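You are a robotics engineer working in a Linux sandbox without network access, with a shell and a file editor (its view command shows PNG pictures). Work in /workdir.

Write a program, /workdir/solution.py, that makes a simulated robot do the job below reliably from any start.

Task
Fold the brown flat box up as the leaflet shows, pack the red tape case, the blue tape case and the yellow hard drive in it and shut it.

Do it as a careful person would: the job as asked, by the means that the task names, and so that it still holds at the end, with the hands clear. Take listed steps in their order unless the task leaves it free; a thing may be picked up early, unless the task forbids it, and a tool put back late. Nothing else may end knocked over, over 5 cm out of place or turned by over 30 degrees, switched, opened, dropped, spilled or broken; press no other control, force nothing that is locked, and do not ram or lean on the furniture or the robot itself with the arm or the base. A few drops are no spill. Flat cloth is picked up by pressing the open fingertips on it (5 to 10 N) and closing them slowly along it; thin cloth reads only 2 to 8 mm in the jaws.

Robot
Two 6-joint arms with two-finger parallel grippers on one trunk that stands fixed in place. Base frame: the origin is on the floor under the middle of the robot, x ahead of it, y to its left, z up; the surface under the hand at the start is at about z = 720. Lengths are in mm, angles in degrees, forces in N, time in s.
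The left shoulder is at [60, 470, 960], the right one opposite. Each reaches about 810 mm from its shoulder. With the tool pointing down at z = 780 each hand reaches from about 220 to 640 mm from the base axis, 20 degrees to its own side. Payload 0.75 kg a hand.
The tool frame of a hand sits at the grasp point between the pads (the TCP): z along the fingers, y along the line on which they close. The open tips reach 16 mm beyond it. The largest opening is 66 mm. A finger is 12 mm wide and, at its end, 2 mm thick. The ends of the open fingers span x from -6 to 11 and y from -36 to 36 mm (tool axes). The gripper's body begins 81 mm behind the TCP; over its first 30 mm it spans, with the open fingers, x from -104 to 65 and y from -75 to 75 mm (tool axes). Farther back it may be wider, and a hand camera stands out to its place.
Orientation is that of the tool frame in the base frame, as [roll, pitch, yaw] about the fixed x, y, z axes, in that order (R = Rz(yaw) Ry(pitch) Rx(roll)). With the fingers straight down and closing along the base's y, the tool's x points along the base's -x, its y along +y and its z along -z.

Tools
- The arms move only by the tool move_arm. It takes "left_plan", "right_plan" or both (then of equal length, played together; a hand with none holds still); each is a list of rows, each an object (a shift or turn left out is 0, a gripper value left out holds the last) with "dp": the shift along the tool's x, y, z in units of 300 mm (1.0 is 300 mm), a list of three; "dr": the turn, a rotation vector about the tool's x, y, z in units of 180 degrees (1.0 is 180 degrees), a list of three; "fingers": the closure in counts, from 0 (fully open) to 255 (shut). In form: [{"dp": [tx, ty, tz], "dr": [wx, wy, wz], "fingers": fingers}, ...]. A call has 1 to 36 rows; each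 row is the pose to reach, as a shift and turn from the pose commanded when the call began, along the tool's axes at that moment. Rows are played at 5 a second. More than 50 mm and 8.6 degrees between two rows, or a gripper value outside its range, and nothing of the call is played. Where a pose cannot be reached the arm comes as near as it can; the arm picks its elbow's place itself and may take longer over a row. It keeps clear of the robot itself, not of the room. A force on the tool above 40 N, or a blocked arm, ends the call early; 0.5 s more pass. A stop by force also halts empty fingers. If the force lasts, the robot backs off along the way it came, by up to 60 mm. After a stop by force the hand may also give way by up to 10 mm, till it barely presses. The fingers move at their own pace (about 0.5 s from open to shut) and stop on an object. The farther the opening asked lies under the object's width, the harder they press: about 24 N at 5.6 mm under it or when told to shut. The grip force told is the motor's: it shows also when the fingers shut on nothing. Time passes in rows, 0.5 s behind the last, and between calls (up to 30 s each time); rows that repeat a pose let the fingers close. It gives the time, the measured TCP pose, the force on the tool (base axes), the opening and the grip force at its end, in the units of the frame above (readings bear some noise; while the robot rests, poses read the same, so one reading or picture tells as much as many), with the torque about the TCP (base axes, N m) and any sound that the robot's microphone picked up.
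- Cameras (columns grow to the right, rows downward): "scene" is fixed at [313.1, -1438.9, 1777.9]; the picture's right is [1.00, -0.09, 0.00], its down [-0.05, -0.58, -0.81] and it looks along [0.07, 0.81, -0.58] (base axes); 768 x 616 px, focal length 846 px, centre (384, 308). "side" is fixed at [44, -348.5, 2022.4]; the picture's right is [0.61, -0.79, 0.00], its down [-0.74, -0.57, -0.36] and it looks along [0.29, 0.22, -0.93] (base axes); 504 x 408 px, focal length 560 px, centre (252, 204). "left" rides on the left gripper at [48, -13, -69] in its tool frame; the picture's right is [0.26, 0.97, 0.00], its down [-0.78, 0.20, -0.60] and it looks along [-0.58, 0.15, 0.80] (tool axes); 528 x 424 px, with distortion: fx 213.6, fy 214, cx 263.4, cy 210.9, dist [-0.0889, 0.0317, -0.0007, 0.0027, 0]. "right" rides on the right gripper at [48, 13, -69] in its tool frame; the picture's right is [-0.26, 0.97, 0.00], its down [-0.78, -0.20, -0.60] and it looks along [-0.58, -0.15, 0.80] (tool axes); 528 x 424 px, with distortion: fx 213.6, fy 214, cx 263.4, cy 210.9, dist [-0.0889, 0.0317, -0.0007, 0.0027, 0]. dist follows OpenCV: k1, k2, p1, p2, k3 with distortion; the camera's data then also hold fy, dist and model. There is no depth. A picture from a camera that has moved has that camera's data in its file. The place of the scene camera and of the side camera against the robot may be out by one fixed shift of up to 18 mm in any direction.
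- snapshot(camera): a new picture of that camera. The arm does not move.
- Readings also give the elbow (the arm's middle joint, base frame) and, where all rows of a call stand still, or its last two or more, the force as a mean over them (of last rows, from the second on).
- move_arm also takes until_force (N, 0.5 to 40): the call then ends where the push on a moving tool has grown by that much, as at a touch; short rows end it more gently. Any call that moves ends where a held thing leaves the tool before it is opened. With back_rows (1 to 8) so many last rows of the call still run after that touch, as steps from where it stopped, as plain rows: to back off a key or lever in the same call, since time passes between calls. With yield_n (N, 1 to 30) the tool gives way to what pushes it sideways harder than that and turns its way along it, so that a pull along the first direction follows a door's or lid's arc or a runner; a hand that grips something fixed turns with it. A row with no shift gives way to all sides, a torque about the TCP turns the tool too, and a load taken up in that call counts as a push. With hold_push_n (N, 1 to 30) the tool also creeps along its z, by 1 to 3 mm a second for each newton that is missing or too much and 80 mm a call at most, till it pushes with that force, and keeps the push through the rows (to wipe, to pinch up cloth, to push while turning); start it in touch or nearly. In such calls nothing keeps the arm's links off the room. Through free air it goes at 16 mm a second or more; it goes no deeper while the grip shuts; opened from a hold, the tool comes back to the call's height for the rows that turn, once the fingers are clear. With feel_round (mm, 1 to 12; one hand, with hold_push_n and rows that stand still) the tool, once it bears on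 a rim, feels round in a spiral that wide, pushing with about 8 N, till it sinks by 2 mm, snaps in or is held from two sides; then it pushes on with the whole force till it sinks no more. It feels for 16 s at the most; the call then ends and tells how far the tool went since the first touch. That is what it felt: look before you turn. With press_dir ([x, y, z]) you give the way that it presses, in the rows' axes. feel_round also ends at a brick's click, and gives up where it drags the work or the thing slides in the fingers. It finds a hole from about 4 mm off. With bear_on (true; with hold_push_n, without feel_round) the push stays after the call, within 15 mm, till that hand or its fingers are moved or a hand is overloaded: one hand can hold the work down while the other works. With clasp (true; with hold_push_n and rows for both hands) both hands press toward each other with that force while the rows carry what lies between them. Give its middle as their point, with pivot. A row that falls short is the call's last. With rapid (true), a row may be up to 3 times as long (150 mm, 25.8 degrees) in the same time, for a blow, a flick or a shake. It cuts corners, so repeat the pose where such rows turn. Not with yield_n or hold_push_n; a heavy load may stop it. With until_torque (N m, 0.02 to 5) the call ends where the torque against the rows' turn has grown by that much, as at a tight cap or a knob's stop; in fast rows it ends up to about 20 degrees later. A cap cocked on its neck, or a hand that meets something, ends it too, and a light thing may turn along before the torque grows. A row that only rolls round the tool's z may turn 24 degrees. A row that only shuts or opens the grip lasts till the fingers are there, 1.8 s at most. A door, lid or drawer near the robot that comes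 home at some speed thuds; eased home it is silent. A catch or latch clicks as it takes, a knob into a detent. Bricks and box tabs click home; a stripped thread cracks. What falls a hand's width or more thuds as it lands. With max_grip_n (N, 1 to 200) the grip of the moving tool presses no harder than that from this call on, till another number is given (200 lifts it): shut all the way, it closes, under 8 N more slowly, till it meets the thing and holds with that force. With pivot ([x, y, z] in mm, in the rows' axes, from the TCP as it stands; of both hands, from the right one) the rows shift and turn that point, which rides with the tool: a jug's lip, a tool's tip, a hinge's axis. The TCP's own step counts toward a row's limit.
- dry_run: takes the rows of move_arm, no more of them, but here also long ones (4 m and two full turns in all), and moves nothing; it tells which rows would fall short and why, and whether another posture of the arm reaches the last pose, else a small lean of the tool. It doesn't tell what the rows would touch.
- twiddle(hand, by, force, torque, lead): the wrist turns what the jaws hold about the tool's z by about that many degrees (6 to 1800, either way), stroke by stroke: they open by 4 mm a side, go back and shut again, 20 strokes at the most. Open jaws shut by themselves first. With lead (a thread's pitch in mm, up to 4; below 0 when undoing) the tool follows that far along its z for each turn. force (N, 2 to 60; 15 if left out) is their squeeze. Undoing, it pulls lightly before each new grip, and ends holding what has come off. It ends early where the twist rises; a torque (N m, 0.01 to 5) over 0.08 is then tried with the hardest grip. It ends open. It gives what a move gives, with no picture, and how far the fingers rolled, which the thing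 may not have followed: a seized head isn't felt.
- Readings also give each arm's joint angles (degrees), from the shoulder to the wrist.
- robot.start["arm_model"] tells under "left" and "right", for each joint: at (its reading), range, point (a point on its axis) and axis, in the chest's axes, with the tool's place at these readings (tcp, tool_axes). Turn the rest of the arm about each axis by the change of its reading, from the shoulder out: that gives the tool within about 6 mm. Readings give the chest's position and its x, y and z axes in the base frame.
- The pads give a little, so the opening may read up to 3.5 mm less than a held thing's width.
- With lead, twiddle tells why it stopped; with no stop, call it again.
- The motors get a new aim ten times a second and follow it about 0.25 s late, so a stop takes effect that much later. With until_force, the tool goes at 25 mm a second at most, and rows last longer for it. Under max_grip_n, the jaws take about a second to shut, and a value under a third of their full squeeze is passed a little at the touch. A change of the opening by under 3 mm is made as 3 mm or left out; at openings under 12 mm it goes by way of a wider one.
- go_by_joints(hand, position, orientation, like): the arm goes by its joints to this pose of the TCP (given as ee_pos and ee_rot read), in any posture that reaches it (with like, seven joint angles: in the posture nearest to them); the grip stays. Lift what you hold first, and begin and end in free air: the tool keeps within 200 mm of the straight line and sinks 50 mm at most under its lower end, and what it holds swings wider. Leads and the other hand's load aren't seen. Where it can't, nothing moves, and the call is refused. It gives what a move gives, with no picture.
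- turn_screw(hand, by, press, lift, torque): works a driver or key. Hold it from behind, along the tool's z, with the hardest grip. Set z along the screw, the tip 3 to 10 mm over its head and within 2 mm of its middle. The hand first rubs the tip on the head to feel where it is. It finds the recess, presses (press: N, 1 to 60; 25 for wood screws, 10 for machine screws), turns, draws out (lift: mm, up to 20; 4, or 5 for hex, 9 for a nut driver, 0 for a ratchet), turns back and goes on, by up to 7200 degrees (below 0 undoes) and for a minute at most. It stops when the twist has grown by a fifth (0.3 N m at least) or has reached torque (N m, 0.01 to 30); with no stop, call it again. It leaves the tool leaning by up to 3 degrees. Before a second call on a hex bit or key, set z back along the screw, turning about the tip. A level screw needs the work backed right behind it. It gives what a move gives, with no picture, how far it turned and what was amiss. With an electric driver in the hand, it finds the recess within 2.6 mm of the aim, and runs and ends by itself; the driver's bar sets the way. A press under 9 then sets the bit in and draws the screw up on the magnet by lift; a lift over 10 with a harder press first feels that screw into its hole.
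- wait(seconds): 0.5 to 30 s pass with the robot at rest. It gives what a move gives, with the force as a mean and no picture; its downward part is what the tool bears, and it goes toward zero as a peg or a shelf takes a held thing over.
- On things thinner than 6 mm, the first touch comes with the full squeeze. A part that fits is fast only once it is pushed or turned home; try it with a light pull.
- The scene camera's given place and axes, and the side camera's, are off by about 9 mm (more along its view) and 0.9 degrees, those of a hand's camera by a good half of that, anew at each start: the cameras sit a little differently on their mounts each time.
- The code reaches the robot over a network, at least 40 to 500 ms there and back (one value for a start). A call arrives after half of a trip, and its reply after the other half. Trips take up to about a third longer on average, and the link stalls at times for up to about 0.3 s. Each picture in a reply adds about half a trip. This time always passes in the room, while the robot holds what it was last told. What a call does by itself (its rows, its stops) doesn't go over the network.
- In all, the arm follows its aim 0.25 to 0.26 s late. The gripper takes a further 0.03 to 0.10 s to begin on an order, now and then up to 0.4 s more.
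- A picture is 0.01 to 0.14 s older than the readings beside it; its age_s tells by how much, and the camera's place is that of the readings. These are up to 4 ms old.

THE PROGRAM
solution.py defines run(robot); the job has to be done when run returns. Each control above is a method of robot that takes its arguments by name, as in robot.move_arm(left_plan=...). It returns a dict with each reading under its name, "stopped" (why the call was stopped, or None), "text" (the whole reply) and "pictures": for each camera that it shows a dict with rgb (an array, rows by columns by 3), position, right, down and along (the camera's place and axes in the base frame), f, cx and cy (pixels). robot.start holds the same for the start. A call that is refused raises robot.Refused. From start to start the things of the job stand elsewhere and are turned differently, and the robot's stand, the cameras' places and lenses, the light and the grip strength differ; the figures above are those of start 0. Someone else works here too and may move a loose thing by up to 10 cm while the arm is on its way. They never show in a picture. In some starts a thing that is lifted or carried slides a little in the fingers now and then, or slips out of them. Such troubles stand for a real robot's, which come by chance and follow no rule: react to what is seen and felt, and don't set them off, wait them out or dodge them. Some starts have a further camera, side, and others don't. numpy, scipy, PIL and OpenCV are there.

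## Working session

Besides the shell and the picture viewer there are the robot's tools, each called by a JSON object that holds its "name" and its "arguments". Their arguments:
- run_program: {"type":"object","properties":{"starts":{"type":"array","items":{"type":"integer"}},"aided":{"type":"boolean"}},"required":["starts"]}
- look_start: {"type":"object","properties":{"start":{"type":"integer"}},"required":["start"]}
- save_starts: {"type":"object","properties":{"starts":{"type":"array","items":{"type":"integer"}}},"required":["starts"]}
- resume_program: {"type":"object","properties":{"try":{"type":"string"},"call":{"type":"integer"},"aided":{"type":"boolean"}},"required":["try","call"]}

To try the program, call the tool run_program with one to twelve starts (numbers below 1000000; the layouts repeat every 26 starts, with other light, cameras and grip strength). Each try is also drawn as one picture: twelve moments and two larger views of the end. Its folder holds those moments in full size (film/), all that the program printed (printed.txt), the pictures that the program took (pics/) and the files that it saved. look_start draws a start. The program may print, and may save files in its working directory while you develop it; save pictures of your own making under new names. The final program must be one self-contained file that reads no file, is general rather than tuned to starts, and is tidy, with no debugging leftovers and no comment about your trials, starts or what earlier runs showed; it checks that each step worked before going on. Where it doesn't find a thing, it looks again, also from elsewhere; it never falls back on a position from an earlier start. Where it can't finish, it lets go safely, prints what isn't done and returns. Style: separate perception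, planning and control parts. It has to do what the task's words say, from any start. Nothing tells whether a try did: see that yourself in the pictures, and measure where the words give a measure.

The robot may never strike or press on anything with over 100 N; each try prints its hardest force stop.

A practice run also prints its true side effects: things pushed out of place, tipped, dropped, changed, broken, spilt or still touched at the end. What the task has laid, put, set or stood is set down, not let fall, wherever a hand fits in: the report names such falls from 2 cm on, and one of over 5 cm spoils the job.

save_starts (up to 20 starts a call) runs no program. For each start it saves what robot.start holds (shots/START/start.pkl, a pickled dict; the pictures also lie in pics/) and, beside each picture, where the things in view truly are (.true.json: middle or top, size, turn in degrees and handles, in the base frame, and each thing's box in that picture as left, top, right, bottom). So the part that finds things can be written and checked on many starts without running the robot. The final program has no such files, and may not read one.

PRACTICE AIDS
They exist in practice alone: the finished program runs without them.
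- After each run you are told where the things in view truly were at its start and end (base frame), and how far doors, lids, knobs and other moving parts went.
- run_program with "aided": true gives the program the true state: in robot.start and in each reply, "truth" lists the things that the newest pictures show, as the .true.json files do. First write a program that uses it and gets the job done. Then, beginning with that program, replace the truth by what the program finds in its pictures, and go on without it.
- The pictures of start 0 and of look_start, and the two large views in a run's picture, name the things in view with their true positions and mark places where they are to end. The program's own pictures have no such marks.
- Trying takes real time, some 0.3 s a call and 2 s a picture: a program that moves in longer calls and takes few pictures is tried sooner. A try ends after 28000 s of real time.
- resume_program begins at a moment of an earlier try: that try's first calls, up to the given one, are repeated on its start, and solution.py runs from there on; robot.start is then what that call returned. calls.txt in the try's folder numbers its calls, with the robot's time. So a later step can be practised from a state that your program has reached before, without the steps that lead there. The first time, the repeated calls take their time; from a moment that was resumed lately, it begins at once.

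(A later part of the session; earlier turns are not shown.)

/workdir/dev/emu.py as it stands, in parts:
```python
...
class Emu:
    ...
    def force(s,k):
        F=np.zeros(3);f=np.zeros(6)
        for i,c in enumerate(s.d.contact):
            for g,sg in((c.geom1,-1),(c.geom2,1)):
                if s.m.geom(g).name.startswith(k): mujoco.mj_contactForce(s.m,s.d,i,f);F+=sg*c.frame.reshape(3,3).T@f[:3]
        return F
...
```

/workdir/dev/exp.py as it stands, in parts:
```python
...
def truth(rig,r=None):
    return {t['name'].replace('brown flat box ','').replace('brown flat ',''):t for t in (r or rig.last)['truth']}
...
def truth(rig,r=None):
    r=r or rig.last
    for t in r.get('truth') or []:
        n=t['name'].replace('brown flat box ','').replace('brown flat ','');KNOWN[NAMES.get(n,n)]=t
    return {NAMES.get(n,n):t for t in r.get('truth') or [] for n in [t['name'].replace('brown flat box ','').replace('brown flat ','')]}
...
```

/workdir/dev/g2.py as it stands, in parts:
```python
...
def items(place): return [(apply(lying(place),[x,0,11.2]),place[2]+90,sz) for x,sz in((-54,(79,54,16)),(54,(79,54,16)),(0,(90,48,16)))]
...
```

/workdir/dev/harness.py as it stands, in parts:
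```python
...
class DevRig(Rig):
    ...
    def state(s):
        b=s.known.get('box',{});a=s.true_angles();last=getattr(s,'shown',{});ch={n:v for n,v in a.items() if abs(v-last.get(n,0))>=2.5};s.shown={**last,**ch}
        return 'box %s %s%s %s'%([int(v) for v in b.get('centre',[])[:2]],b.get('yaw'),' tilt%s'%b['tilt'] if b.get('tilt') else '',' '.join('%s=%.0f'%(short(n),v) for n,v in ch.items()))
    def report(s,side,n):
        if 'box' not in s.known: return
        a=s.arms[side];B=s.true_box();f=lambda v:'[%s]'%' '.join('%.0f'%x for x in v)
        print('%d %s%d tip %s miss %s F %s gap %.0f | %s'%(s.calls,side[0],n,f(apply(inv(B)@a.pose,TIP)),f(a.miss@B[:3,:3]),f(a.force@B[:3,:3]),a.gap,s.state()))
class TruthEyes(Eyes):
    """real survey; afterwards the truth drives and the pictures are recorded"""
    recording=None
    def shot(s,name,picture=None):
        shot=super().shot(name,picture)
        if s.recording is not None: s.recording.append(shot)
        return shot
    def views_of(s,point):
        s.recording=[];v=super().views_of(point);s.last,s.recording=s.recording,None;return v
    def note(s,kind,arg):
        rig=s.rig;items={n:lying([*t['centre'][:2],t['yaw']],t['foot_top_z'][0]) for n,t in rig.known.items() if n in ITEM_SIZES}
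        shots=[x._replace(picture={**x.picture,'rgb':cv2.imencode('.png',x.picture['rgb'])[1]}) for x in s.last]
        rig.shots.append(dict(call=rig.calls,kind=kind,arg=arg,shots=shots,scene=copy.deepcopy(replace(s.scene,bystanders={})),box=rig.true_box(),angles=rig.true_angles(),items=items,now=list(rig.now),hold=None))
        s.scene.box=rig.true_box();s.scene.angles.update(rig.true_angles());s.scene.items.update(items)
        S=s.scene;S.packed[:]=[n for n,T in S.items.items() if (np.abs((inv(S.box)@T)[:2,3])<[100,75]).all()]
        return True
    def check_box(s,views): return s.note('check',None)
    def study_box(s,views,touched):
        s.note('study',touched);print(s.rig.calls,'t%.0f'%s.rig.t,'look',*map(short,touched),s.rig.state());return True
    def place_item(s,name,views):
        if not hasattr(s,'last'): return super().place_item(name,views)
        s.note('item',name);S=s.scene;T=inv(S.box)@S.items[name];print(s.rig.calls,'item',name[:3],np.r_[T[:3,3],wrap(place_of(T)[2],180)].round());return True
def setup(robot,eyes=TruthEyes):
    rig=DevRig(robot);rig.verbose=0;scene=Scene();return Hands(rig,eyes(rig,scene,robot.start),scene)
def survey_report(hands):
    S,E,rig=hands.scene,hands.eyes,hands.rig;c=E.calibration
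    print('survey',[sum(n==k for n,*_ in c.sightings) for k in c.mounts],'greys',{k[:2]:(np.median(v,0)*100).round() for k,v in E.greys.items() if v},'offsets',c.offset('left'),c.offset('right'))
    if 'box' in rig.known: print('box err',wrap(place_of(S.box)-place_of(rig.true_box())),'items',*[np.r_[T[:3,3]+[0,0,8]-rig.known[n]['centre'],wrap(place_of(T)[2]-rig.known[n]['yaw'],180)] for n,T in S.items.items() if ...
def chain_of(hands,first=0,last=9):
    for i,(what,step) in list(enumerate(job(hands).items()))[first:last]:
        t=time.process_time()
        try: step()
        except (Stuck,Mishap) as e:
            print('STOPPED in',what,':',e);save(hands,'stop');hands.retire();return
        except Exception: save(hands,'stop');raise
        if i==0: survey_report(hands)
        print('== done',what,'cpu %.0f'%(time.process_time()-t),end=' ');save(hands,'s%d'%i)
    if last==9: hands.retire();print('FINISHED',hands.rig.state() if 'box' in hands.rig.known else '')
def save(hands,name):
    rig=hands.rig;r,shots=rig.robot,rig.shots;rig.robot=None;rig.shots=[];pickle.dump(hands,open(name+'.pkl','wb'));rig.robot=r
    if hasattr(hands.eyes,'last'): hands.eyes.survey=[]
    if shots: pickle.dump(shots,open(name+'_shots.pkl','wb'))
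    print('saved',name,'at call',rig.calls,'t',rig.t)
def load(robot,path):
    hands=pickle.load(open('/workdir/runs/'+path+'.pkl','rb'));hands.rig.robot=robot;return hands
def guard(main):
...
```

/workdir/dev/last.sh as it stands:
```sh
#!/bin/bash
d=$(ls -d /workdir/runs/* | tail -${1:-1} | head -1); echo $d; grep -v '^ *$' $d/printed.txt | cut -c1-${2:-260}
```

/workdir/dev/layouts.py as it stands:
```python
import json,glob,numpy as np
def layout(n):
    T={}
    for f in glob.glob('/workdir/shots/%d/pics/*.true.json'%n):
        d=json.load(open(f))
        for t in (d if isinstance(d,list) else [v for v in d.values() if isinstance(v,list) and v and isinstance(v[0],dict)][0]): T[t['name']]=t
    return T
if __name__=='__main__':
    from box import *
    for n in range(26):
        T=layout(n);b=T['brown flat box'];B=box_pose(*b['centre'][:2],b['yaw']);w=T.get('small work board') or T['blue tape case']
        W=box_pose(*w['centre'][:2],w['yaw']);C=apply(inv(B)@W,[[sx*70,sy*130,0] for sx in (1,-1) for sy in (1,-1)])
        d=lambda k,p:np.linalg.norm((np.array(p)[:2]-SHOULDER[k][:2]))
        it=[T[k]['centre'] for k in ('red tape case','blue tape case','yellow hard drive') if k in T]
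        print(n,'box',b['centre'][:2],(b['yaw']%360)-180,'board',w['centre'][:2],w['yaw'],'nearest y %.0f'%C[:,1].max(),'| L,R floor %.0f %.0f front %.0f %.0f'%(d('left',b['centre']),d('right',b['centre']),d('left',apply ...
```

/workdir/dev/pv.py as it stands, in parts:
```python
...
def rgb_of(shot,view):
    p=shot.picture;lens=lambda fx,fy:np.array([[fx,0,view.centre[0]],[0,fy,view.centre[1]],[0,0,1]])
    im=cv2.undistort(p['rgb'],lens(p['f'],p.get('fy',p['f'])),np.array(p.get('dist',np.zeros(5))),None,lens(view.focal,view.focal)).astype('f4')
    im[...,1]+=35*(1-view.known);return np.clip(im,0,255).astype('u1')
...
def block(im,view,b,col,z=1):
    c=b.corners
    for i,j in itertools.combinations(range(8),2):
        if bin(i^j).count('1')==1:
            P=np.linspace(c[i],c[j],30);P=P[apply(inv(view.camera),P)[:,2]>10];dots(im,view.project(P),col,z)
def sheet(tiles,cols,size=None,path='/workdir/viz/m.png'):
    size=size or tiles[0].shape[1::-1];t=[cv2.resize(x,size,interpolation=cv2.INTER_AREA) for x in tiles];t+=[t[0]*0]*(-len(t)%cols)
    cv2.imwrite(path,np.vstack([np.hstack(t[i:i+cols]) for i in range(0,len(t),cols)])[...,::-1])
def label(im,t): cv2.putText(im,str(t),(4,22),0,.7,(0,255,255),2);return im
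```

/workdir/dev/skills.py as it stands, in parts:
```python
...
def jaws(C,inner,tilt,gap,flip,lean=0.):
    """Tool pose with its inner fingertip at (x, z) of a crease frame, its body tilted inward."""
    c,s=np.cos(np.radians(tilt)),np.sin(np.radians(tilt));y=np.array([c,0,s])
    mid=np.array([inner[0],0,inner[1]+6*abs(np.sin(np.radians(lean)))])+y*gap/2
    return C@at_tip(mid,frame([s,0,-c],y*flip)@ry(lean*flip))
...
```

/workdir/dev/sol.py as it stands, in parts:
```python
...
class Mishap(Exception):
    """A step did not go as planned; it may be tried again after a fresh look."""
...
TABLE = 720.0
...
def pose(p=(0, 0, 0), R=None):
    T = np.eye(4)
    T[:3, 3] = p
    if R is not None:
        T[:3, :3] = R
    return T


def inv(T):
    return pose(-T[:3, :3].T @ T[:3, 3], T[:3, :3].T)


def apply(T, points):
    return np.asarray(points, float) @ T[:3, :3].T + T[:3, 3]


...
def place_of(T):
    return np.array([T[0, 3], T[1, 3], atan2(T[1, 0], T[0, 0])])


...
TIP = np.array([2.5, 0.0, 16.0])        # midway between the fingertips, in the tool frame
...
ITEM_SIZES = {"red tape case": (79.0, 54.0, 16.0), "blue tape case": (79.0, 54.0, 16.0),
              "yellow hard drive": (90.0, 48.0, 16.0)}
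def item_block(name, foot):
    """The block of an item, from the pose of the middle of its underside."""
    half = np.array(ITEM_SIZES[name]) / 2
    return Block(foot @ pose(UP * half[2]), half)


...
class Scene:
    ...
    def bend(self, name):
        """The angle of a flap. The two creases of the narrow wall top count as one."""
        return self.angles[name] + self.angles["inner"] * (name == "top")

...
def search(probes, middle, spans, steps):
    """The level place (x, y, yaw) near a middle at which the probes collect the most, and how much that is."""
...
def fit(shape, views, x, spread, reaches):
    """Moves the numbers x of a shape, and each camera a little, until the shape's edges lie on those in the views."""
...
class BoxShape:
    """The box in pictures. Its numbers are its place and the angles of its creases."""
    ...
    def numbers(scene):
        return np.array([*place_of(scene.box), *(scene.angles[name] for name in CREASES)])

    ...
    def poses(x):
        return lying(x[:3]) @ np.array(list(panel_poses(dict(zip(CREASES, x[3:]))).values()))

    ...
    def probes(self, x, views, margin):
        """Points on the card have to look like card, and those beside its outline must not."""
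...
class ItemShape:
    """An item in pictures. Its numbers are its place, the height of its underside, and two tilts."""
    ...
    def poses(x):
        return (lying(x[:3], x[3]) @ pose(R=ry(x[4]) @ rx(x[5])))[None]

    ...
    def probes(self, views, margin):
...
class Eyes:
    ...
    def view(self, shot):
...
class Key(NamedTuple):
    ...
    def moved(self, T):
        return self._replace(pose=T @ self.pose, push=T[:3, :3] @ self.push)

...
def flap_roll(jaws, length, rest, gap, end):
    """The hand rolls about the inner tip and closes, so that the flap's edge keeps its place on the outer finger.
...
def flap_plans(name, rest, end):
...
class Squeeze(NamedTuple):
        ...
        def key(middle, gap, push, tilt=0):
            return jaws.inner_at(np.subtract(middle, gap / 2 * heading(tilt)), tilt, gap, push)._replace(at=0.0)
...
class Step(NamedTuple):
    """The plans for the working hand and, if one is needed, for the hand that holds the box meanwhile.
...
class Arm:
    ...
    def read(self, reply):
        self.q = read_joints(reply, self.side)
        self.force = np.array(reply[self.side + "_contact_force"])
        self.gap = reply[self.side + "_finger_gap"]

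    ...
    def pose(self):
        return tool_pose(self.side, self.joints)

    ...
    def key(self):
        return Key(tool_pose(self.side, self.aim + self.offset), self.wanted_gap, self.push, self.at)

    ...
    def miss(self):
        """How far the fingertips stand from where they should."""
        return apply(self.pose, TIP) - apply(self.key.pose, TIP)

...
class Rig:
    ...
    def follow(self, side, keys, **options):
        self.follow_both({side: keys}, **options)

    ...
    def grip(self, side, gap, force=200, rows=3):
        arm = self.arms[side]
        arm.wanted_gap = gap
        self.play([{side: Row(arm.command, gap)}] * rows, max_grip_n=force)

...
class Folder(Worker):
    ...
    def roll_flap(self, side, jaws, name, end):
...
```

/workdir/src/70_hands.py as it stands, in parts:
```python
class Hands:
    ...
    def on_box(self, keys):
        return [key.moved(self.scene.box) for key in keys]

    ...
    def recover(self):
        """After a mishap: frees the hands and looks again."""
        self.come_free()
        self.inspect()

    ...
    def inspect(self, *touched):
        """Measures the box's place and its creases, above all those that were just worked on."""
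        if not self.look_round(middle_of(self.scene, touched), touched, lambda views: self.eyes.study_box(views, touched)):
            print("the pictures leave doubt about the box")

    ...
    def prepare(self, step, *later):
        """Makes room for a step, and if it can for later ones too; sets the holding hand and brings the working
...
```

```bash
cd /workdir; dev/last.sh 1 220; cat dev/emu.py | head -150; ls dev
```

```text
/workdir/runs/049_start0
right 1 0 [101.5   0.    0. ] [ 48.1  24.1 111.8  -3.   42.  -39. ]
45 r4 tip [118 -2 11] miss [-1 -2 2] F [-1 0 2] gap 62 | box [446, -185] 179.0 
46 r1 tip [118 -1 9] miss [-1 -1 -1] F [-1 -2 2] gap 62 | box [446, -185] 179.0 
47 r1 tip [120 3 6] miss [1 3 -3] F [-3 -3 -3] gap 62 | box [446, -185] 179.0 
48 r1 tip [118 1 9] miss [-1 1 -0] F [1 1 -2] gap 62 | box [446, -185] 179.0 
49 r4 tip [118 -0 1] miss [-1 -0 -0] F [-6 -4 15] gap 61 | box [446, -185] 179.0 
50 r1 tip [118 -0 1] miss [1 -0 -0] F [-2 -2 18] gap 54 | box [443, -185] 180.0 
51 r4 tip [117 -0 6] miss [0 -0 -0] F [2 0 17] gap 53 | box [443, -185] 180.0 rs=13
52 r9 tip [96 0 8] miss [1 5 -12] F [1 3 7] gap 11 | box [430, -189] -180.0 rs=0
53 r11 tip [124 -0 18] miss [-3 1 -0] F [-4 -2 9] gap 65 | box [436, -184] -180.0 
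58 t114 look rs box [436, -184] -180.0 
right 1 0 [101.5   0.    0. ] [ 49.2  23.4 113.3  -2.4  41.2 -38.6]
63 r4 tip [118 0 11] miss [-1 0 1] F [0 1 2] gap 62 | box [436, -184] -180.0 
64 r4 tip [120 2 1] miss [1 2 -0] F [-1 -0 22] gap 62 | box [436, -184] -180.0 
65 r1 tip [117 2 1] miss [-1 2 -0] F [-1 -1 22] gap 56 | box [434, -184] -180.0 
66 r4 tip [117 2 6] miss [1 2 -0] F [3 4 21] gap 54 | box [434, -184] -180.0 rs=14
67 r9 tip [99 2 11] miss [-1 3 -9] F [-0 1 11] gap 20 | box [426, -184] -179.0 rs=3
68 r9 tip [121 2 19] miss [-3 -0 0] F [-5 -3 10] gap 65 | box [429, -181] -179.0 
73 t143 look rs box [429, -181] -179.0 
"""My own rough physics model of box and arms, with the robot's call interface (design aid only)."""
import mujoco
from clear import *
from ctl import slerp
import sol
STIFF=np.array([5.5,3.4,3.9,1.6,2.,1.]);FRICTION=np.array([.18,.9,.46,.26,.33,.25]);sag=lambda k,q:sol.droop(k,q)[0]
LAG=5
def fmt(a): return ' '.join('%.6g'%v for v in np.ravel(a))
def crease_len(n):
    _,pt,ax,poly=PANELS[n];poly=np.array(poly,float);ax=np.array(ax,float);nr=np.array([-ax[1],ax[0]])
    on=poly[np.abs((poly-pt)@nr)<1]@ax;return on.max()-on.min()
def xml(place,mu,mut,kc,items):
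    meshes=[];M=1e-3
    def panel(n,origin):
        par,pt,ax,poly=PANELS[n];o=np.array([0,0,0.]) if par is None else np.array([pt[0],pt[1],1.5])
        poly=np.array(poly,float)
        if n=='inner': poly=np.array(symmetric([(96.3,-167),(99.1,-126.3)]))
        V=np.array([[x,y,z] for x,y in poly for z in (0,3)])-o;meshes.append('<mesh name="%s" vertex="%s"/>'%(n,fmt(V*M)))
        if par is None: s='<body name="floor" pos="%s" euler="0 0 %g"><freejoint name="box"/>'%(fmt(np.array([place[0],place[1],720])*M),place[2])
        else:
            k=kc/14.5*crease_len(n)*M*57.3
            s='<body name="%s" pos="%s"><joint name="%s" axis="%g %g 0" stiffness="%g" damping="%g" armature="2e-5" range="-90 178"/>'%(n,fmt((o-origin)*M),n,ax[0],ax[1],k,k*.012)
        G='density="170" contype="1" conaffinity="3" friction="%g"'%mut
        box=lambda x0,x1,y0,y1:'<geom type="box" pos="%s" size="%s" %s/>'%(fmt((np.array([(x0+x1)/2,(y0+y1)/2,1.5])-o)*M),fmt(np.array([x1-x0,y1-y0,3])*M/2),G)
        if n=='floor': s+=box(-101.5,101.5,-67.4,76.5)+box(-101.5,101.5,-76.5,-71.9)+box(-39,39,-71.9,-67.4)+box(74,101.5,-71.9,-67.4)+box(-101.5,-74,-71.9,-67.4)
        else: s+='<geom type="mesh" mesh="%s" %s/>'%(n,G)
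        if n=='inner': s+=box(40,73,-169.9,-167)+box(-73,-40,-169.9,-167)
        return s+''.join(panel(c,o) for c,v in PANELS.items() if v[0]==n)+'</body>'
    box=panel('floor',np.zeros(3));arms='';act='';eq=''
    for sg in (1,-1):
        V=[(x,sg*y,16-b) for b,lo,hi in((0,-3.5,8.5),(66,-27,29)) for x in(lo,hi) for y in(.05*b,min(1.6+.42*b,26))]
        meshes.append('<mesh name="f%d" vertex="%s"/>'%(sg,fmt(np.array(V)*M)))
    for side,s in SIGN.items():
        J=lambda i,ax:'<joint name="%s%d" axis="%s" frictionloss="%g" damping="%g" armature="%g" solreffriction=".005 1" solimpfriction=".99 .999 .001"/>'%(side,i,fmt(ax),FRICTION[i]*STIFF[i],STIFF[i]*57.3*.08,STIFF[i]*.05)
        I='<inertial pos="0 0 0" mass=".2" diaginertia="1e-3 1e-3 1e-3"/>';G='contype="2" conaffinity="0" priority="1" friction="%g" condim="4"'%mu
        F=''.join('<body name="%sf%d" gravcomp="1"><inertial pos="0 0 0" mass=".1" diaginertia="1e-4 1e-4 1e-4"/><joint name="%sf%d" type="slide" axis="0 %d 0" range="-.0003 .034" damping="100" armature="1"/><geom name="%sf%d" type="mesh" mesh="f%d" %s/></body>'%(side,g,side,g,g,side,g,g,G) for g in(1,-1))
        hand='<geom name="%srail" type="box" size=".02 .075 .0135" pos="0 0 -.0865" %s/><geom name="%sbracket" type="box" size=".04 .023 .02" pos="-.076 0 -.12" %s/><geom name="%scam" type="box" size=".013 .013 .011" pos=".052 %g -.075" %s/>'%(side,G,side,G,side,.013*s,G)
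        arms+='<body pos="%s" gravcomp="1">%s%s%s<body pos=".06 0 .3" gravcomp="1">%s%s<body pos="0 0 .3" gravcomp="1">%s%s%s%s<body name="%stool" pos="0 0 .1998" gravcomp="1">%s%s%s</body></body></body></body>'%(fmt(SHOULDER[side]*M),I,J(0,[0,0,s]),J(1,[0,1,0]),I,J(2,[0,1,0]),I,J(3,[0,0,s]),J(4,[0,1,0]),J(5,[0,0,s]),side,I,hand,F)
        act+=''.join('<position joint="%s%d" kp="%g"/>'%(side,i,STIFF[i]*57.3) for i in range(6))+'<position joint="%sf1" kp="17000" forcelimited="true" forcerange="-66 66"/>'%side
        eq+='<joint joint1="%sf1" joint2="%sf-1" solref=".005 1" solimp=".99 .999 .001"/>'%(side,side)
    its=''.join('<body name="item%d" pos="%s" euler="0 0 %g"><freejoint/><geom type="box" size="%s" mass=".07" contype="1" conaffinity="3" friction="%g"/></body>'%(i,fmt(np.array(p)*M),yaw,fmt(np.array(sz)*M/2),mut) for i,(p,yaw,sz) in enumerate(items))
    return '<mujoco><compiler angle="degree"/><option timestep=".002" integrator="implicitfast" cone="elliptic" impratio="10" noslip_iterations="2"/><default><geom solref=".005 1" solimp=".97 .995 .001"/></default><asset>%s</asset><worldbody><geom name="table" type="plane" size="2 2 .1" pos="0 0 .72" contype="1" conaffinity="3" friction="%g"/>%s%s%s</worldbody><actuator>%s</actuator><equality>%s</equality></mujoco>'%(''.join(meshes),mut,box,its,arms,act,eq)
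class Emu:
    class Refused(Exception): pass
    def __init__(s,place=(420,-150,180),mu=.9,mut=.55,kc=1.5,angles=None,items=(),park=None,grip=33.):
        s.grip=grip
        s.m=mujoco.MjModel.from_xml_string(xml(place,mu,mut,kc,items));s.d=mujoco.MjData(s.m)
        s.adr={n:s.m.joint(n).qposadr[0] for n in HINGES};s.ha=np.array(list(s.adr.values()));s.rho=np.zeros(len(s.ha))
        s.qa={k:np.array([s.m.joint(k+str(i)).qposadr[0] for i in range(6)]) for k in SIGN};s.u={k:7*i for i,k in enumerate(SIGN)}
        s.hist={};s.lag=LAG;s.qp={};s.cmd={};s.qc={};s.qf={};s.want={k:66. for k in SIGN};s.fg={k:66. for k in SIGN};s.limit={k:grip for k in SIGN};s.frames=[];s.film=False;s.latched=False;s.peak=0
        for i,n in enumerate(HINGES): s.rho[i]=(angles or {}).get(n,0);s.d.qpos[s.ha[i]]=np.radians(s.rho[i])
        s.jid=np.array([s.m.joint(n).id for n in HINGES]);s.k0=s.m.jnt_stiffness[s.jid].copy();s.far=np.maximum((np.abs(s.rho)+9)/.62,14.5);s.dof={k:np.array([s.m.joint(k+str(i)).dofadr[0] for i in range(6)]) for k in SIGN}
        for k in SIGN:
            s.put(k,ik(k,pose([300,-SIGN[k]*400,1000],np.diag([-1.,1,-1]))))
            for g in(1,-1): s.d.qpos[s.m.joint('%sf%d'%(k,g)).qposadr[0]]=.033
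        s.run(.3);s.start=s.reply()
    def put(s,k,q): s.cmd[k]=fk(k,q);s.qc[k]=q.copy();s.qf[k]=q.copy();s.d.qpos[s.qa[k]]=np.radians(q+sag(k,q))
    def angles(s): return dict(zip(HINGES,np.degrees(s.d.qpos[s.ha])))
    def B(s): b=s.d.body('floor');return pose(b.xpos*1e3,b.xmat.reshape(3,3))
    def gap(s,k): return sum(s.d.qpos[s.m.joint('%sf%d'%(k,g)).qposadr[0]] for g in(1,-1))*1e3
    def force(s,k):
        F=np.zeros(3);f=np.zeros(6)
        for i,c in enumerate(s.d.contact):
            for g,sg in((c.geom1,-1),(c.geom2,1)):
                if s.m.geom(g).name.startswith(k): mujoco.mj_contactForce(s.m,s.d,i,f);F+=sg*c.frame.reshape(3,3).T@f[:3]
        return F
    def run(s,t,to=None):
        s.sag={k:sag(k,s.qc[k]) for k in SIGN}
        play={k:np.zeros(6) for k in SIGN}
        for k in SIGN:
            load=-sol.jacobian(k,s.qc[k],sol.TIP).T@s.force(k)*np.degrees(1e-3)/STIFF;s.m.dof_frictionloss[s.dof[k]]=sol.droop(k,s.qc[k],load)[1]*STIFF
        n=int(round(t/.02));q0={k:v.copy() for k,v in s.qc.items()}
        for i in range(n):
            for k in SIGN:
                if to and k in to: s.qc[k]=q0[k]+(to[k]-q0[k])*(i+1)/n
                s.qf[k]+=(s.qc[k]-s.qf[k])*.13;h=s.hist.setdefault(k,[s.want[k]]*s.lag);h.append(s.want[k]);s.fg[k]+=np.clip(h.pop(0)-s.fg[k],-2.6,2.6)
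                s.qp[k]=np.clip(s.qp.get(k,s.qf[k]),s.qf[k]-play[k],s.qf[k]+play[k]);s.d.ctrl[s.u[k]:s.u[k]+6]=np.radians(s.qp[k]+s.sag[k]);s.d.ctrl[s.u[k]+6]=(s.fg[k]-(6 if s.want[k]<.1 else 0))/2e3
                s.m.actuator_forcerange[s.u[k]+6]=[-2*s.limit[k],2*s.limit[k]]
            th=np.degrees(s.d.qpos[s.ha]);s.far=np.maximum(s.far,np.abs(th));span=.38*s.far+9
            s.rho=np.clip(s.rho,th-np.maximum(.38*th+9,14.5),th+np.maximum(-.38*th+9,14.5));s.m.jnt_stiffness[s.jid]=s.k0*14.5/span*np.interp(s.far,[14.5,40],[1,.92])
            s.m.qpos_spring[s.ha]=np.radians(s.rho)
            a=s.angles()
            s.latched=abs(a['front']-90)<6 and a['top']+a['inner']>174 and a['top']>80
            mujoco.mj_step(s.m,s.d,10)
            if s.film and int(round(s.d.time/.02))%10==0: s.frames.append((s.d.time,s.d.geom_xpos.copy(),s.d.geom_xmat.copy(),s.angles()))
        s.peak=max(s.peak,*(np.linalg.norm(s.force(k)) for k in SIGN))
    def reply(s,stopped=None):
        r={'t':s.d.time,'stopped':stopped,'text':'','pictures':{}}
        for k in SIGN:
            q=np.degrees(s.d.qpos[s.qa[k]]);T=fk(k,q)
            r.update({k+'_ee_pos':T[:3,3],k+'_ee_rot':rpy(T[:3,:3]),k+'_joint angles':np.insert(q,2,0),k+'_contact_force':s.force(k),k+'_torque':np.zeros(3),k+'_finger_gap':s.gap(k),k+'_grasp_force':abs(s.d.actuator_force[s.u[k]+6])/2})
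        B=s.B();r['truth']=[{'name':'box','centre':list(B[:3,3]+[0,0,1.5]),'yaw':round(rpy(B[:3,:3])[2],1),'tilt':int(np.degrees(np.arccos(min(1,B[2,2]))))}]+[{'name':n,'now':v} for n,v in s.angles().items()]
        return r
    def move_arm(s,left_plan=None,right_plan=None,max_grip_n=None,**kw):
        plans={k:p for k,p in(('left',left_plan),('right',right_plan)) if p};base={k:s.cmd[k] for k in plans}
        for k in plans:
            if max_grip_n: s.limit[k]=min(s.grip,max_grip_n)
        for i in range(len(list(plans.values())[0])):
            to={}
            for k,p in plans.items():
                row=p[i];s.cmd[k]=base[k]@pose(np.array(row['dp'])*300,from_rotvec(np.array(row['dr'])*180));to[k]=ik(k,s.cmd[k],s.qc[k])
                if 'fingers' in row:
                    w=66*(1-row['fingers']/255);d=w-s.want[k]
                    if abs(d)>=3 or w<.1: s.want[k]=w
                    elif abs(d)>=1.5: s.want[k]=min(66,s.want[k]+3*np.sign(d))
            s.run(.2,to)
            for k in plans:
                if np.linalg.norm(s.force(k))>40:
                    for k in plans: q=np.degrees(s.d.qpos[s.qa[k]]);s.qc[k]=q;s.cmd[k]=fk(k,q)
                    s.run(.5);return s.reply('force limit in row %d'%(i+1))
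        s.run(.9);return s.reply()
    def go_by_joints(s,hand,position,orientation,like):
        q=np.delete(like,2);s.cmd[hand]=fk(hand,q);s.run(1.,{hand:q});s.run(.8);return s.reply()
    def wait(s,seconds): s.run(seconds);return s.reply()
    def snapshot(s,camera): return {'stopped':None,'text':'','truth':s.reply()['truth'],'pictures':{camera:None}}
    def draw(s,name,view,centre,n=12,scale=2.,size=(330,290),frames=None,cols=4,only=None):
        """view: rows right, up of the picture, in the base frame."""
        frames=frames or s.frames;view=np.array(view,float);tiles=[]
        for i in np.linspace(0,len(frames)-1,n).round().astype(int):
            t,X,Rm,a=frames[i];im=np.full((size[1],size[0],3),255,'u1');px=lambda P:(((P-centre)@view.T*[1,-1]*scale+np.array(size)/2)*16).astype('i4')
            if abs(view[1][2])>.9: y=px(np.array([[0,0,720.]]))[0,1]//16;cv2.line(im,(0,y),(size[0],y),(150,150,150))
            for g in range(1,s.m.ngeom):
                nm=s.m.geom(g).name or s.m.body(s.m.geom_bodyid[g]).name;hand=nm.startswith(('left','right'))
                if only and not hand and not nm.startswith(only): continue
                if s.m.geom_dataid[g]>=0: m=s.m.geom_dataid[g];V=s.m.mesh_vert[s.m.mesh_vertadr[m]:s.m.mesh_vertadr[m]+s.m.mesh_vertnum[m]]
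                else: V=np.array([[x,y,z] for x in(-1,1) for y in(-1,1) for z in(-1,1)])*s.m.geom_size[g]
                cv2.polylines(im,[cv2.convexHull(px((V@Rm[g].reshape(3,3).T+X[g])*1e3))],True,(200,0,0) if hand else (0,140,0) if 'ear' in nm else (0,0,200) if 'wing' in nm else (20,70,130),1,cv2.LINE_AA,4)
            cv2.putText(im,'%.1f '%t+' '.join('%s%.0f'%(k[:2]+k[-1]*(k[-1] in'RL'),v) for k,v in a.items() if abs(v)>3 and (not only or k.startswith(only)))[:50],(2,12),0,.36,(0,0,0));cv2.rectangle(im,(0,0),(size[0]-1,size[1]-1),(0,0,0));tiles.append(im)
        cv2.imwrite('/workdir/viz/'+name+'.png',np.vstack([np.hstack(tiles[i:i+cols]) for i in range(0,n,cols)]))
__pycache__
box.py
build.py
calib.py
cam.py
clear.py
ctl.py
dry.py
e1.py
e2.py
e3.py
e4.py
e5.py
e6.py
ed.py
emu.py
exp.py
f1.py
f2.py
f3.py
f4.py
f5.py
f6.py
fit0.pkl
fit0.py
fit1.py
fit2.py
fit3.py
fit4.py
fit5.py
g1.py
g2.py
g3.py
g4.py
g5.py
h1.py
harness.py
kin.py
last.sh
layouts.py
m1.py
m2.py
m3.py
mont.py
p0.py
p1.py
pv.py
see.py
skills.py
sol.py
t.py
t_find.py
t_leaf.py
t_ortho.py
t_sag.py
t_vary.py
v1.py
v2.py
v3.py
why.py
```

```bash
cd /workdir/dev; python3 - <<'E'
s=open('harness.py').read()
s=s.replace("if not hasattr(s,'last'): return super().place_item(name,views)","if not s.live: return super().place_item(name,views)")
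s=s.replace("    recording=None\n","    recording=None;live=False\n")
s=s.replace("if i==0: survey_report(hands)","if i==0: survey_report(hands);hands.eyes.live=True")
s=s.replace("if hasattr(hands.eyes,'last'): hands.eyes.survey=[]","hands.eyes.survey=[]")
s=s.replace("gap %.0f | %s'%(s.calls,side[0],n,f(apply(inv(B)@a.pose,TIP)),f(a.miss@B[:3,:3]),f(a.force@B[:3,:3]),a.gap,s.state())","gap %.0f g%.0f | %s'%(s.calls,side[0],n,f(apply(inv(B)@a.pose,TIP)),f(a.miss@B[:3,:3]),f(a.force@B[:3,:3]),a.gap,s.last[side+'_grasp_force'],s.state())")
s=s.replace("hands.rig.robot=robot;return hands","hands.rig.robot=robot;hands.eyes.live=True;hands.eyes.survey=[];return hands")
open('harness.py','w').write(s)
E
cat > ../solution.py <<'E'
import sys; sys.path.insert(0,'/workdir/dev')
from harness import *
class F2(Folder):
    def lift_flat_flap(self, side, jaws, length, rest):
        arm = self.rig.arms[side]
        self.rig.grip(side, 0, force=self.f1, rows=1)
        if arm.gap < length - 14:
            raise Mishap("the finger missed the edge")
        keys = self.hands.on_box(flap_roll(jaws, length, rest, arm.gap, 180).values())
        out = (self.scene.box @ jaws.crease)[:3, 0]
        shift = pose(out * ((apply(arm.pose, TIP) - apply(keys[0].pose, TIP)) @ out))
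        self.scene.box, keys = shift @ self.scene.box, [key.moved(shift) for key in keys]
        self.rig.verbose=60
        for i in range(0,len(keys),3): self.rig.follow(side, keys[i:i+3], turn=5, fingers=False)
        self.rig.verbose=0
@guard
def run(robot):
    hands=setup(robot);chain_of(hands,0,1);F=F2(hands);S=hands.scene
    for n,f in (('right side',13),('left side',18),('right wing',200),('left wing',13),('tuck',18),('top',200)):
      try:
        F.f1=f;plan=hands.prepare(Step(list(flap_plans(n,S.bend(n),120))))
        print('==',n,f,plan.side,plan.style.flip,plan.style.lean)
        F.roll_flap(plan.side,plan.style,n,120);hands.inspect(n)
      except Mishap as e: print(n,e);hands.recover()
    save(hands,'x')
E
cat > t1.py <<'E'
from pv import *
H=pickle.load(open('/workdir/runs/048_start0/s0.pkl','rb'));E=H.eyes;S=H.scene;truth=dict(S.items);S.items.clear()
views=[E.view(s) for s in E.survey];print(len(views))
for name in ITEM_SIZES:
    shape=ItemShape(name,BoxShape.poses(BoxShape.numbers(S)))
    place,t=search(shape.probes(views,7),[470,-40,0],(280,500,75),(10,10,25));p2,t2=search(shape.probes(views,3),place,(12,12,20),(3,3,4))
    f=fit(shape,views,np.array([*p2,TABLE+7,0,0]),np.array([10,10,8,8,3,3]),(9,5,3,2));print(name,place,t,p2,f.x,f.found,f.sought,place_of(truth[name]))
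tiles=[]
for s,v in zip(E.survey,views):
    im=rgb_of(s,v)
    for k,T in truth.items(): block(im,v,item_block(k,T),(0,255,255))
    tiles.append(label(im,s.name))
sheet(tiles,6,(300,240))
E
export OMP_NUM_THREADS=1 OPENBLAS_NUM_THREADS=1; python3 t1.py
```

```text
22
red tape case [420. 100.  75.] 179.9733322672546 [417. 100.  71.] [412.2  96.7  69.4 733.6   0.9   0.1] 303 656 [406. 112. 160.]
blue tape case [430. 180. -25.] 144.45290705561638 [433. 186. -21.] [433.1 192.5 -20.5 733.1  -0.3  -0.8] 417 463 [435. 192. 160.]
yellow hard drive [460. 270. -25.] 106.65982258319855 [463. 267. -21.] [463.6 274.8 -21.1 730.8  -2.3  -3.3] 251 362 [465. 272. 160.]
```

{"name": "run_program", "arguments": {"starts": [0,1,5], "aided": true}}

```text
start 0: the program ran to its end; ended at 299 s after 164 calls; force stops 1, the hardest at 40 N; side effects: none; picture: runs/050_start0/film.png
truly, at the start (base frame, mm): brown flat box middle [446.0, -185.0, 721.0], turned 179.0 degrees; red tape case middle [406.0, 112.0, 740.0], turned 160.0 degrees; brown flat box inside top [446.0, -187.0, 723.0], turned 179.0 degrees; blue tape case middle [435.0, 192.0, 740.0], turned 160.0 degrees; yellow hard drive middle [465.0, 272.0, 740.0], turned 160.0 degrees; small work board middle [435.0, 192.0, 726.0], turned 160.0 degrees; brown flat box inner wall middle [447.0, -38.0, 721.0], turned to 0.0 degrees (shut 90.0, open 0.0); brown flat box wall top middle [447.0, -62.0, 721.0], turned to -0.0 degrees (shut 90.0, open 0.0); brown flat box right side middle [322.0, -184.0, 721.0], turned to 0.0 degrees (shut 90.0, open 0.0); brown flat box front wall middle [447.0, -87.0, 721.0], turned to -0.0 degrees (shut 90.0, open 0.0); brown flat box right front ear middle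 [324.0, -84.0, 721.0], turned to -0.0 degrees (shut 90.0, open 0.0); brown flat box right back ear middle [322.0, -282.0, 721.0], turned to 0.0 degrees (shut 90.0, open 0.0); brown flat box back wall middle [445.0, -284.0, 721.0], turned to -0.0 degrees (shut 90.0, open 0.0); brown flat box left front ear middle [570.0, -86.0, 721.0], turned to -0.0 degrees (shut 90.0, open 0.0); brown flat box right lid wing middle [330.0, -378.0, 721.0], turned to 0.0 degrees (shut 90.0, open 0.0); brown flat box left side middle [569.0, -187.0, 721.0], turned to 0.0 degrees (shut 90.0, open 0.0)
truly, at the end (base frame, mm): brown flat box middle [430.0, -199.0, 722.0], turned 179.0 degrees; red tape case middle [406.0, 112.0, 740.0], turned 160.0 degrees; brown flat box inside top [430.0, -201.0, 723.0], turned 179.0 degrees; blue tape case middle [435.0, 192.0, 740.0], turned 160.0 degrees; yellow hard drive middle [465.0, 272.0, 740.0], turned 160.0 degrees; brown flat box inner wall middle [433.0, -52.0, 722.0], turned to 0.3 degrees (shut 90.0, open 0.0); brown flat box wall top middle [432.0, -76.0, 722.0], turned to -0.3 degrees (shut 90.0, open 0.0); small work board middle [435.0, 192.0, 726.0], turned 160.0 degrees; brown flat box front wall middle [432.0, -101.0, 722.0], turned to -0.0 degrees (shut 90.0, open 0.0); brown flat box left front ear middle [555.0, -101.0, 723.0], turned to 0.3 degrees (shut 90.0, open 0.0); brown flat box right front ear middle [309.0, -97.0, 722.0], turned to 0.3 degrees (shut 90.0, open 0.0); brown flat box right lid wing middle [313.0, -391.0, 722.0], turned to 0.6 degrees (shut 90.0, open 0.0); brown flat box left side middle [553.0, -202.0, 723.0], turned to 4.3 degrees (shut 90.0, open 0.0); brown flat box right side middle [307.0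, -197.0, 722.0], turned to 0.3 degrees (shut 90.0, open 0.0); brown flat box right back ear middle [305.0, -295.0, 722.0], turned to 0.3 degrees (shut 90.0, open 0.0); brown flat box lid middle [426.0, -391.0, 721.0], turned to 0.0 degrees (shut 90.0, open 0.0)
truly, parts that move: brown flat box inner wall turns from 90 (shut) to 0 (open) degrees: 0 at the start, 0 to 3.6 on the way, 0.3 at the end; brown flat box wall top turns from 90 (shut) to 0 (open) degrees: -0 at the start, -0.3 to 0.8 on the way, -0.3 at the end; brown flat box right side turns from 90 (shut) to 0 (open) degrees: 0 at the start, 0 to 9.5 on the way, 0.3 at the end; brown flat box front wall turns from 90 (shut) to 0 (open) degrees: -0 at the start, -1.3 to 0.4 on the way, -0 at the end; brown flat box right front ear turns from 90 (shut) to 0 (open) degrees: -0 at the start, -0 to 0.4 on the way, 0.3 at the end; brown flat box right back ear turns from 90 (shut) to 0 (open) degrees: 0 at the start, 0 to 0.3 on the way, 0.3 at the end; brown flat box back wall turns from 90 (shut) to 0 (open) degrees: -0 at the start, -0.3 to 0.2 on the way, 0 at the end; brown flat box left front ear turns from 90 (shut) to 0 (open) degrees: -0 at the start, -0 to 0.3 on the way, 0.3 at the end

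start 1: the program ran to its end; ended at 287 s after 176 calls; force stops 1, the hardest at 40 N; side effects: none; picture: runs/050_start1/film.png
truly, at the start (base frame, mm): brown flat box middle [421.0, -96.0, 721.0], turned 174.0 degrees; red tape case middle [363.0, 358.0, 740.0], turned 25.0 degrees; brown flat box inside top [421.0, -98.0, 723.0], turned 174.0 degrees; blue tape case middle [398.0, 281.0, 740.0], turned 25.0 degrees; yellow hard drive middle [434.0, 204.0, 740.0], turned 25.0 degrees; brown flat box right front ear middle [309.0, 16.0, 721.0], turned to -0.0 degrees (shut 90.0, open 0.0); brown flat box right side middle [298.0, -84.0, 721.0], turned to 0.0 degrees (shut 90.0, open 0.0); brown flat box front wall middle [431.0, 2.0, 721.0], turned to -0.0 degrees (shut 90.0, open 0.0); brown flat box wall top middle [433.0, 26.0, 721.0], turned to -0.0 degrees (shut 90.0, open 0.0); brown flat box inner wall middle [436.0, 51.0, 721.0], turned to 0.0 degrees (shut 90.0, open 0.0); small work board middle [398.0, 281.0, 726.0], turned 25.0 degrees; brown flat box right back ear middle [289.0, -181.0, 721.0], turned to 0.0 degrees (shut 90.0, open 0.0); brown flat box back wall middle [411.0, -194.0, 721.0], turned to -0.0 degrees (shut 90.0, open 0.0); brown flat box left front ear middle [553.0, -9.0, 721.0], turned to -0.0 degrees (shut 90.0, open 0.0); brown flat box left side middle [543.0, -109.0, 721.0], turned to 0.0 degrees (shut 90.0, open 0.0); brown flat box left back ear middle [533.0, -206.0, 721.0], turned to 0.0 degrees (shut 90.0, open 0.0)
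truly, at the end (base frame, mm): brown flat box middle [336.0, -151.0, 722.0], turned 179.0 degrees; red tape case middle [363.0, 358.0, 740.0], turned 25.0 degrees; brown flat box inside top [336.0, -153.0, 723.0], turned 179.0 degrees; blue tape case middle [398.0, 281.0, 740.0], turned 25.0 degrees; yellow hard drive middle [434.0, 204.0, 740.0], turned 25.0 degrees; brown flat box front wall middle [339.0, -53.0, 722.0], turned to 0.2 degrees (shut 90.0, open 0.0); brown flat box wall top middle [339.0, -28.0, 722.0], turned to -0.1 degrees (shut 90.0, open 0.0); brown flat box left side middle [458.0, -155.0, 728.0], turned to 17.6 degrees (shut 90.0, open 0.0); brown flat box back wall middle [334.0, -250.0, 722.0], turned to 1.2 degrees (shut 90.0, open 0.0); brown flat box right side middle [213.0, -148.0, 726.0], turned to 10.7 degrees (shut 90.0, open 0.0); brown flat box inner wall middle [340.0, -4.0, 722.0], turned to 0.1 degrees (shut 90.0, open 0.0); brown flat box left front ear middle [461.0, -54.0, 728.0], turned to 0.1 degrees (shut 90.0, open 0.0); brown flat box right front ear middle [216.0, -48.0, 725.0], turned to 0.0 degrees (shut 90.0, open 0.0); brown flat box left back ear middle [455.0, -252.0, 728.0], turned to 0.0 degrees (shut 90.0, open 0.0); brown flat box right back ear middle [211.0, -246.0, 726.0], turned to -0.0 degrees (shut 90.0, open 0.0); brown flat box lid middle [331.0, -343.0, 726.0], turned to 1.4 degrees (shut 90.0, open 0.0)
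truly, parts that move: brown flat box right front ear turns from 90 (shut) to 0 (open) degrees: -0 at the start, -0 to -0 on the way, 0 at the end; brown flat box right side turns from 90 (shut) to 0 (open) degrees: 0 at the start, 0 to 23.8 on the way, 10.7 at the end; brown flat box front wall turns from 90 (shut) to 0 (open) degrees: -0 at the start, -0.1 to 0.4 on the way, 0.2 at the end; brown flat box wall top turns from 90 (shut) to 0 (open) degrees: -0 at the start, -0.1 to 0.3 on the way, -0.1 at the end; brown flat box inner wall turns from 90 (shut) to 0 (open) degrees: 0 at the start, 0 to 0.2 on the way, 0.1 at the end; brown flat box right back ear turns from 90 (shut) to 0 (open) degrees: 0 at the start, 0 to 0.1 on the way, -0 at the end; brown flat box back wall turns from 90 (shut) to 0 (open) degrees: -0 at the start, -0.4 to 1.2 on the way, 1.2 at the end; brown flat box left front ear turns from 90 (shut) to 0 (open) degrees: -0 at the start, -0 to 0.2 on the way, 0.1 at the end

start 5: the program ran to its end; ended at 268 s after 212 calls; force stops 0; side effects: none; picture: runs/050_start5/film.png
truly, at the start (base frame, mm): brown flat box middle [481.0, -235.0, 721.0], turned 154.0 degrees; red tape case middle [437.0, 91.0, 740.0], turned -158.0 degrees; brown flat box inside top [481.0, -236.0, 723.0], turned 154.0 degrees; blue tape case middle [405.0, 170.0, 740.0], turned -158.0 degrees; yellow hard drive middle [373.0, 248.0, 740.0], turned -158.0 degrees; brown flat box right front ear middle [415.0, -91.0, 721.0], turned to -0.0 degrees (shut 90.0, open 0.0); brown flat box right side middle [371.0, -181.0, 721.0], turned to 0.0 degrees (shut 90.0, open 0.0); brown flat box front wall middle [524.0, -147.0, 721.0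], turned to -0.0 degrees (shut 90.0, open 0.0); brown flat box wall top middle [535.0, -124.0, 721.0], turned to -0.0 degrees (shut 90.0, open 0.0); brown flat box right back ear middle [328.0, -269.0, 721.0], turned to 0.0 degrees (shut 90.0, open 0.0); brown flat box inner wall middle [546.0, -102.0, 721.0], turned to 0.0 degrees (shut 90.0, open 0.0); brown flat box back wall middle [438.0, -323.0, 721.0], turned to -0.0 degrees (shut 90.0, open 0.0); small work board middle [405.0, 170.0, 726.0], turned -158.0 degrees; brown flat box right lid wing middle [295.0, -360.0, 721.0], turned to 0.0 degrees (shut 90.0, open 0.0); brown flat box left front ear middle [636.0, -198.0, 721.0], turned to -0.0 degrees (shut 90.0, open 0.0); brown flat box left side middle [592.0, -289.0, 721.0], turned to 0.0 degrees (shut 90.0, open 0.0)
truly, at the end (base frame, mm): brown flat box middle [442.0, -281.0, 722.0], turned 159.0 degrees; red tape case middle [437.0, 91.0, 740.0], turned -158.0 degrees; brown flat box inside top [441.0, -282.0, 723.0], turned 159.0 degrees; blue tape case middle [405.0, 170.0, 740.0], turned -158.0 degrees; yellow hard drive middle [373.0, 248.0, 740.0], turned -158.0 degrees; brown flat box front wall middle [477.0, -189.0, 722.0], turned to -0.4 degrees (shut 90.0, open 0.0); brown flat box right side middle [327.0, -236.0, 722.0], turned to 1.0 degrees (shut 90.0, open 0.0); brown flat box wall top middle [486.0, -166.0, 722.0], turned to -0.0 degrees (shut 90.0, open 0.0); brown flat box right front ear middle [363.0, -143.0, 722.0], turned to 0.5 degrees (shut 90.0, open 0.0); brown flat box inner wall middle [495.0, -143.0, 721.0], turned to 0.3 degrees (shut 90.0, open 0.0); brown flat box back wall middle [406.0, -372.0, 721.0], turned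 to 0.1 degrees (shut 90.0, open 0.0); brown flat box left side middle [557.0, -325.0, 723.0], turned to 3.1 degrees (shut 90.0, open 0.0); brown flat box right back ear middle [292.0, -328.0, 722.0], turned to 0.4 degrees (shut 90.0, open 0.0); brown flat box left front ear middle [593.0, -232.0, 723.0], turned to 0.3 degrees (shut 90.0, open 0.0); brown flat box left back ear middle [521.0, -416.0, 723.0], turned to 0.1 degrees (shut 90.0, open 0.0); brown flat box lid middle [373.0, -459.0, 721.0], turned to 0.0 degrees (shut 90.0, open 0.0)
truly, parts that move: brown flat box right front ear turns from 90 (shut) to 0 (open) degrees: -0 at the start, -0 to 0.5 on the way, 0.5 at the end; brown flat box right side turns from 90 (shut) to 0 (open) degrees: 0 at the start, 0 to 8.8 on the way, 1 at the end; brown flat box front wall turns from 90 (shut) to 0 (open) degrees: -0 at the start, -0.8 to 0.6 on the way, -0.4 at the end; brown flat box wall top turns from 90 (shut) to 0 (open) degrees: -0 at the start, -0 to -0 on the way, -0 at the end; brown flat box right back ear turns from 90 (shut) to 0 (open) degrees: 0 at the start, 0 to 0.5 on the way, 0.4 at the end; brown flat box inner wall turns from 90 (shut) to 0 (open) degrees: 0 at the start, 0 to 0.5 on the way, 0.3 at the end; brown flat box back wall turns from 90 (shut) to 0 (open) degrees: -0 at the start, -0.5 to 0.1 on the way, 0.1 at the end; brown flat box right lid wing turns from 90 (shut) to 0 (open) degrees: 0 at the start, 0 to 1.5 on the way, 0.5 at the end
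```

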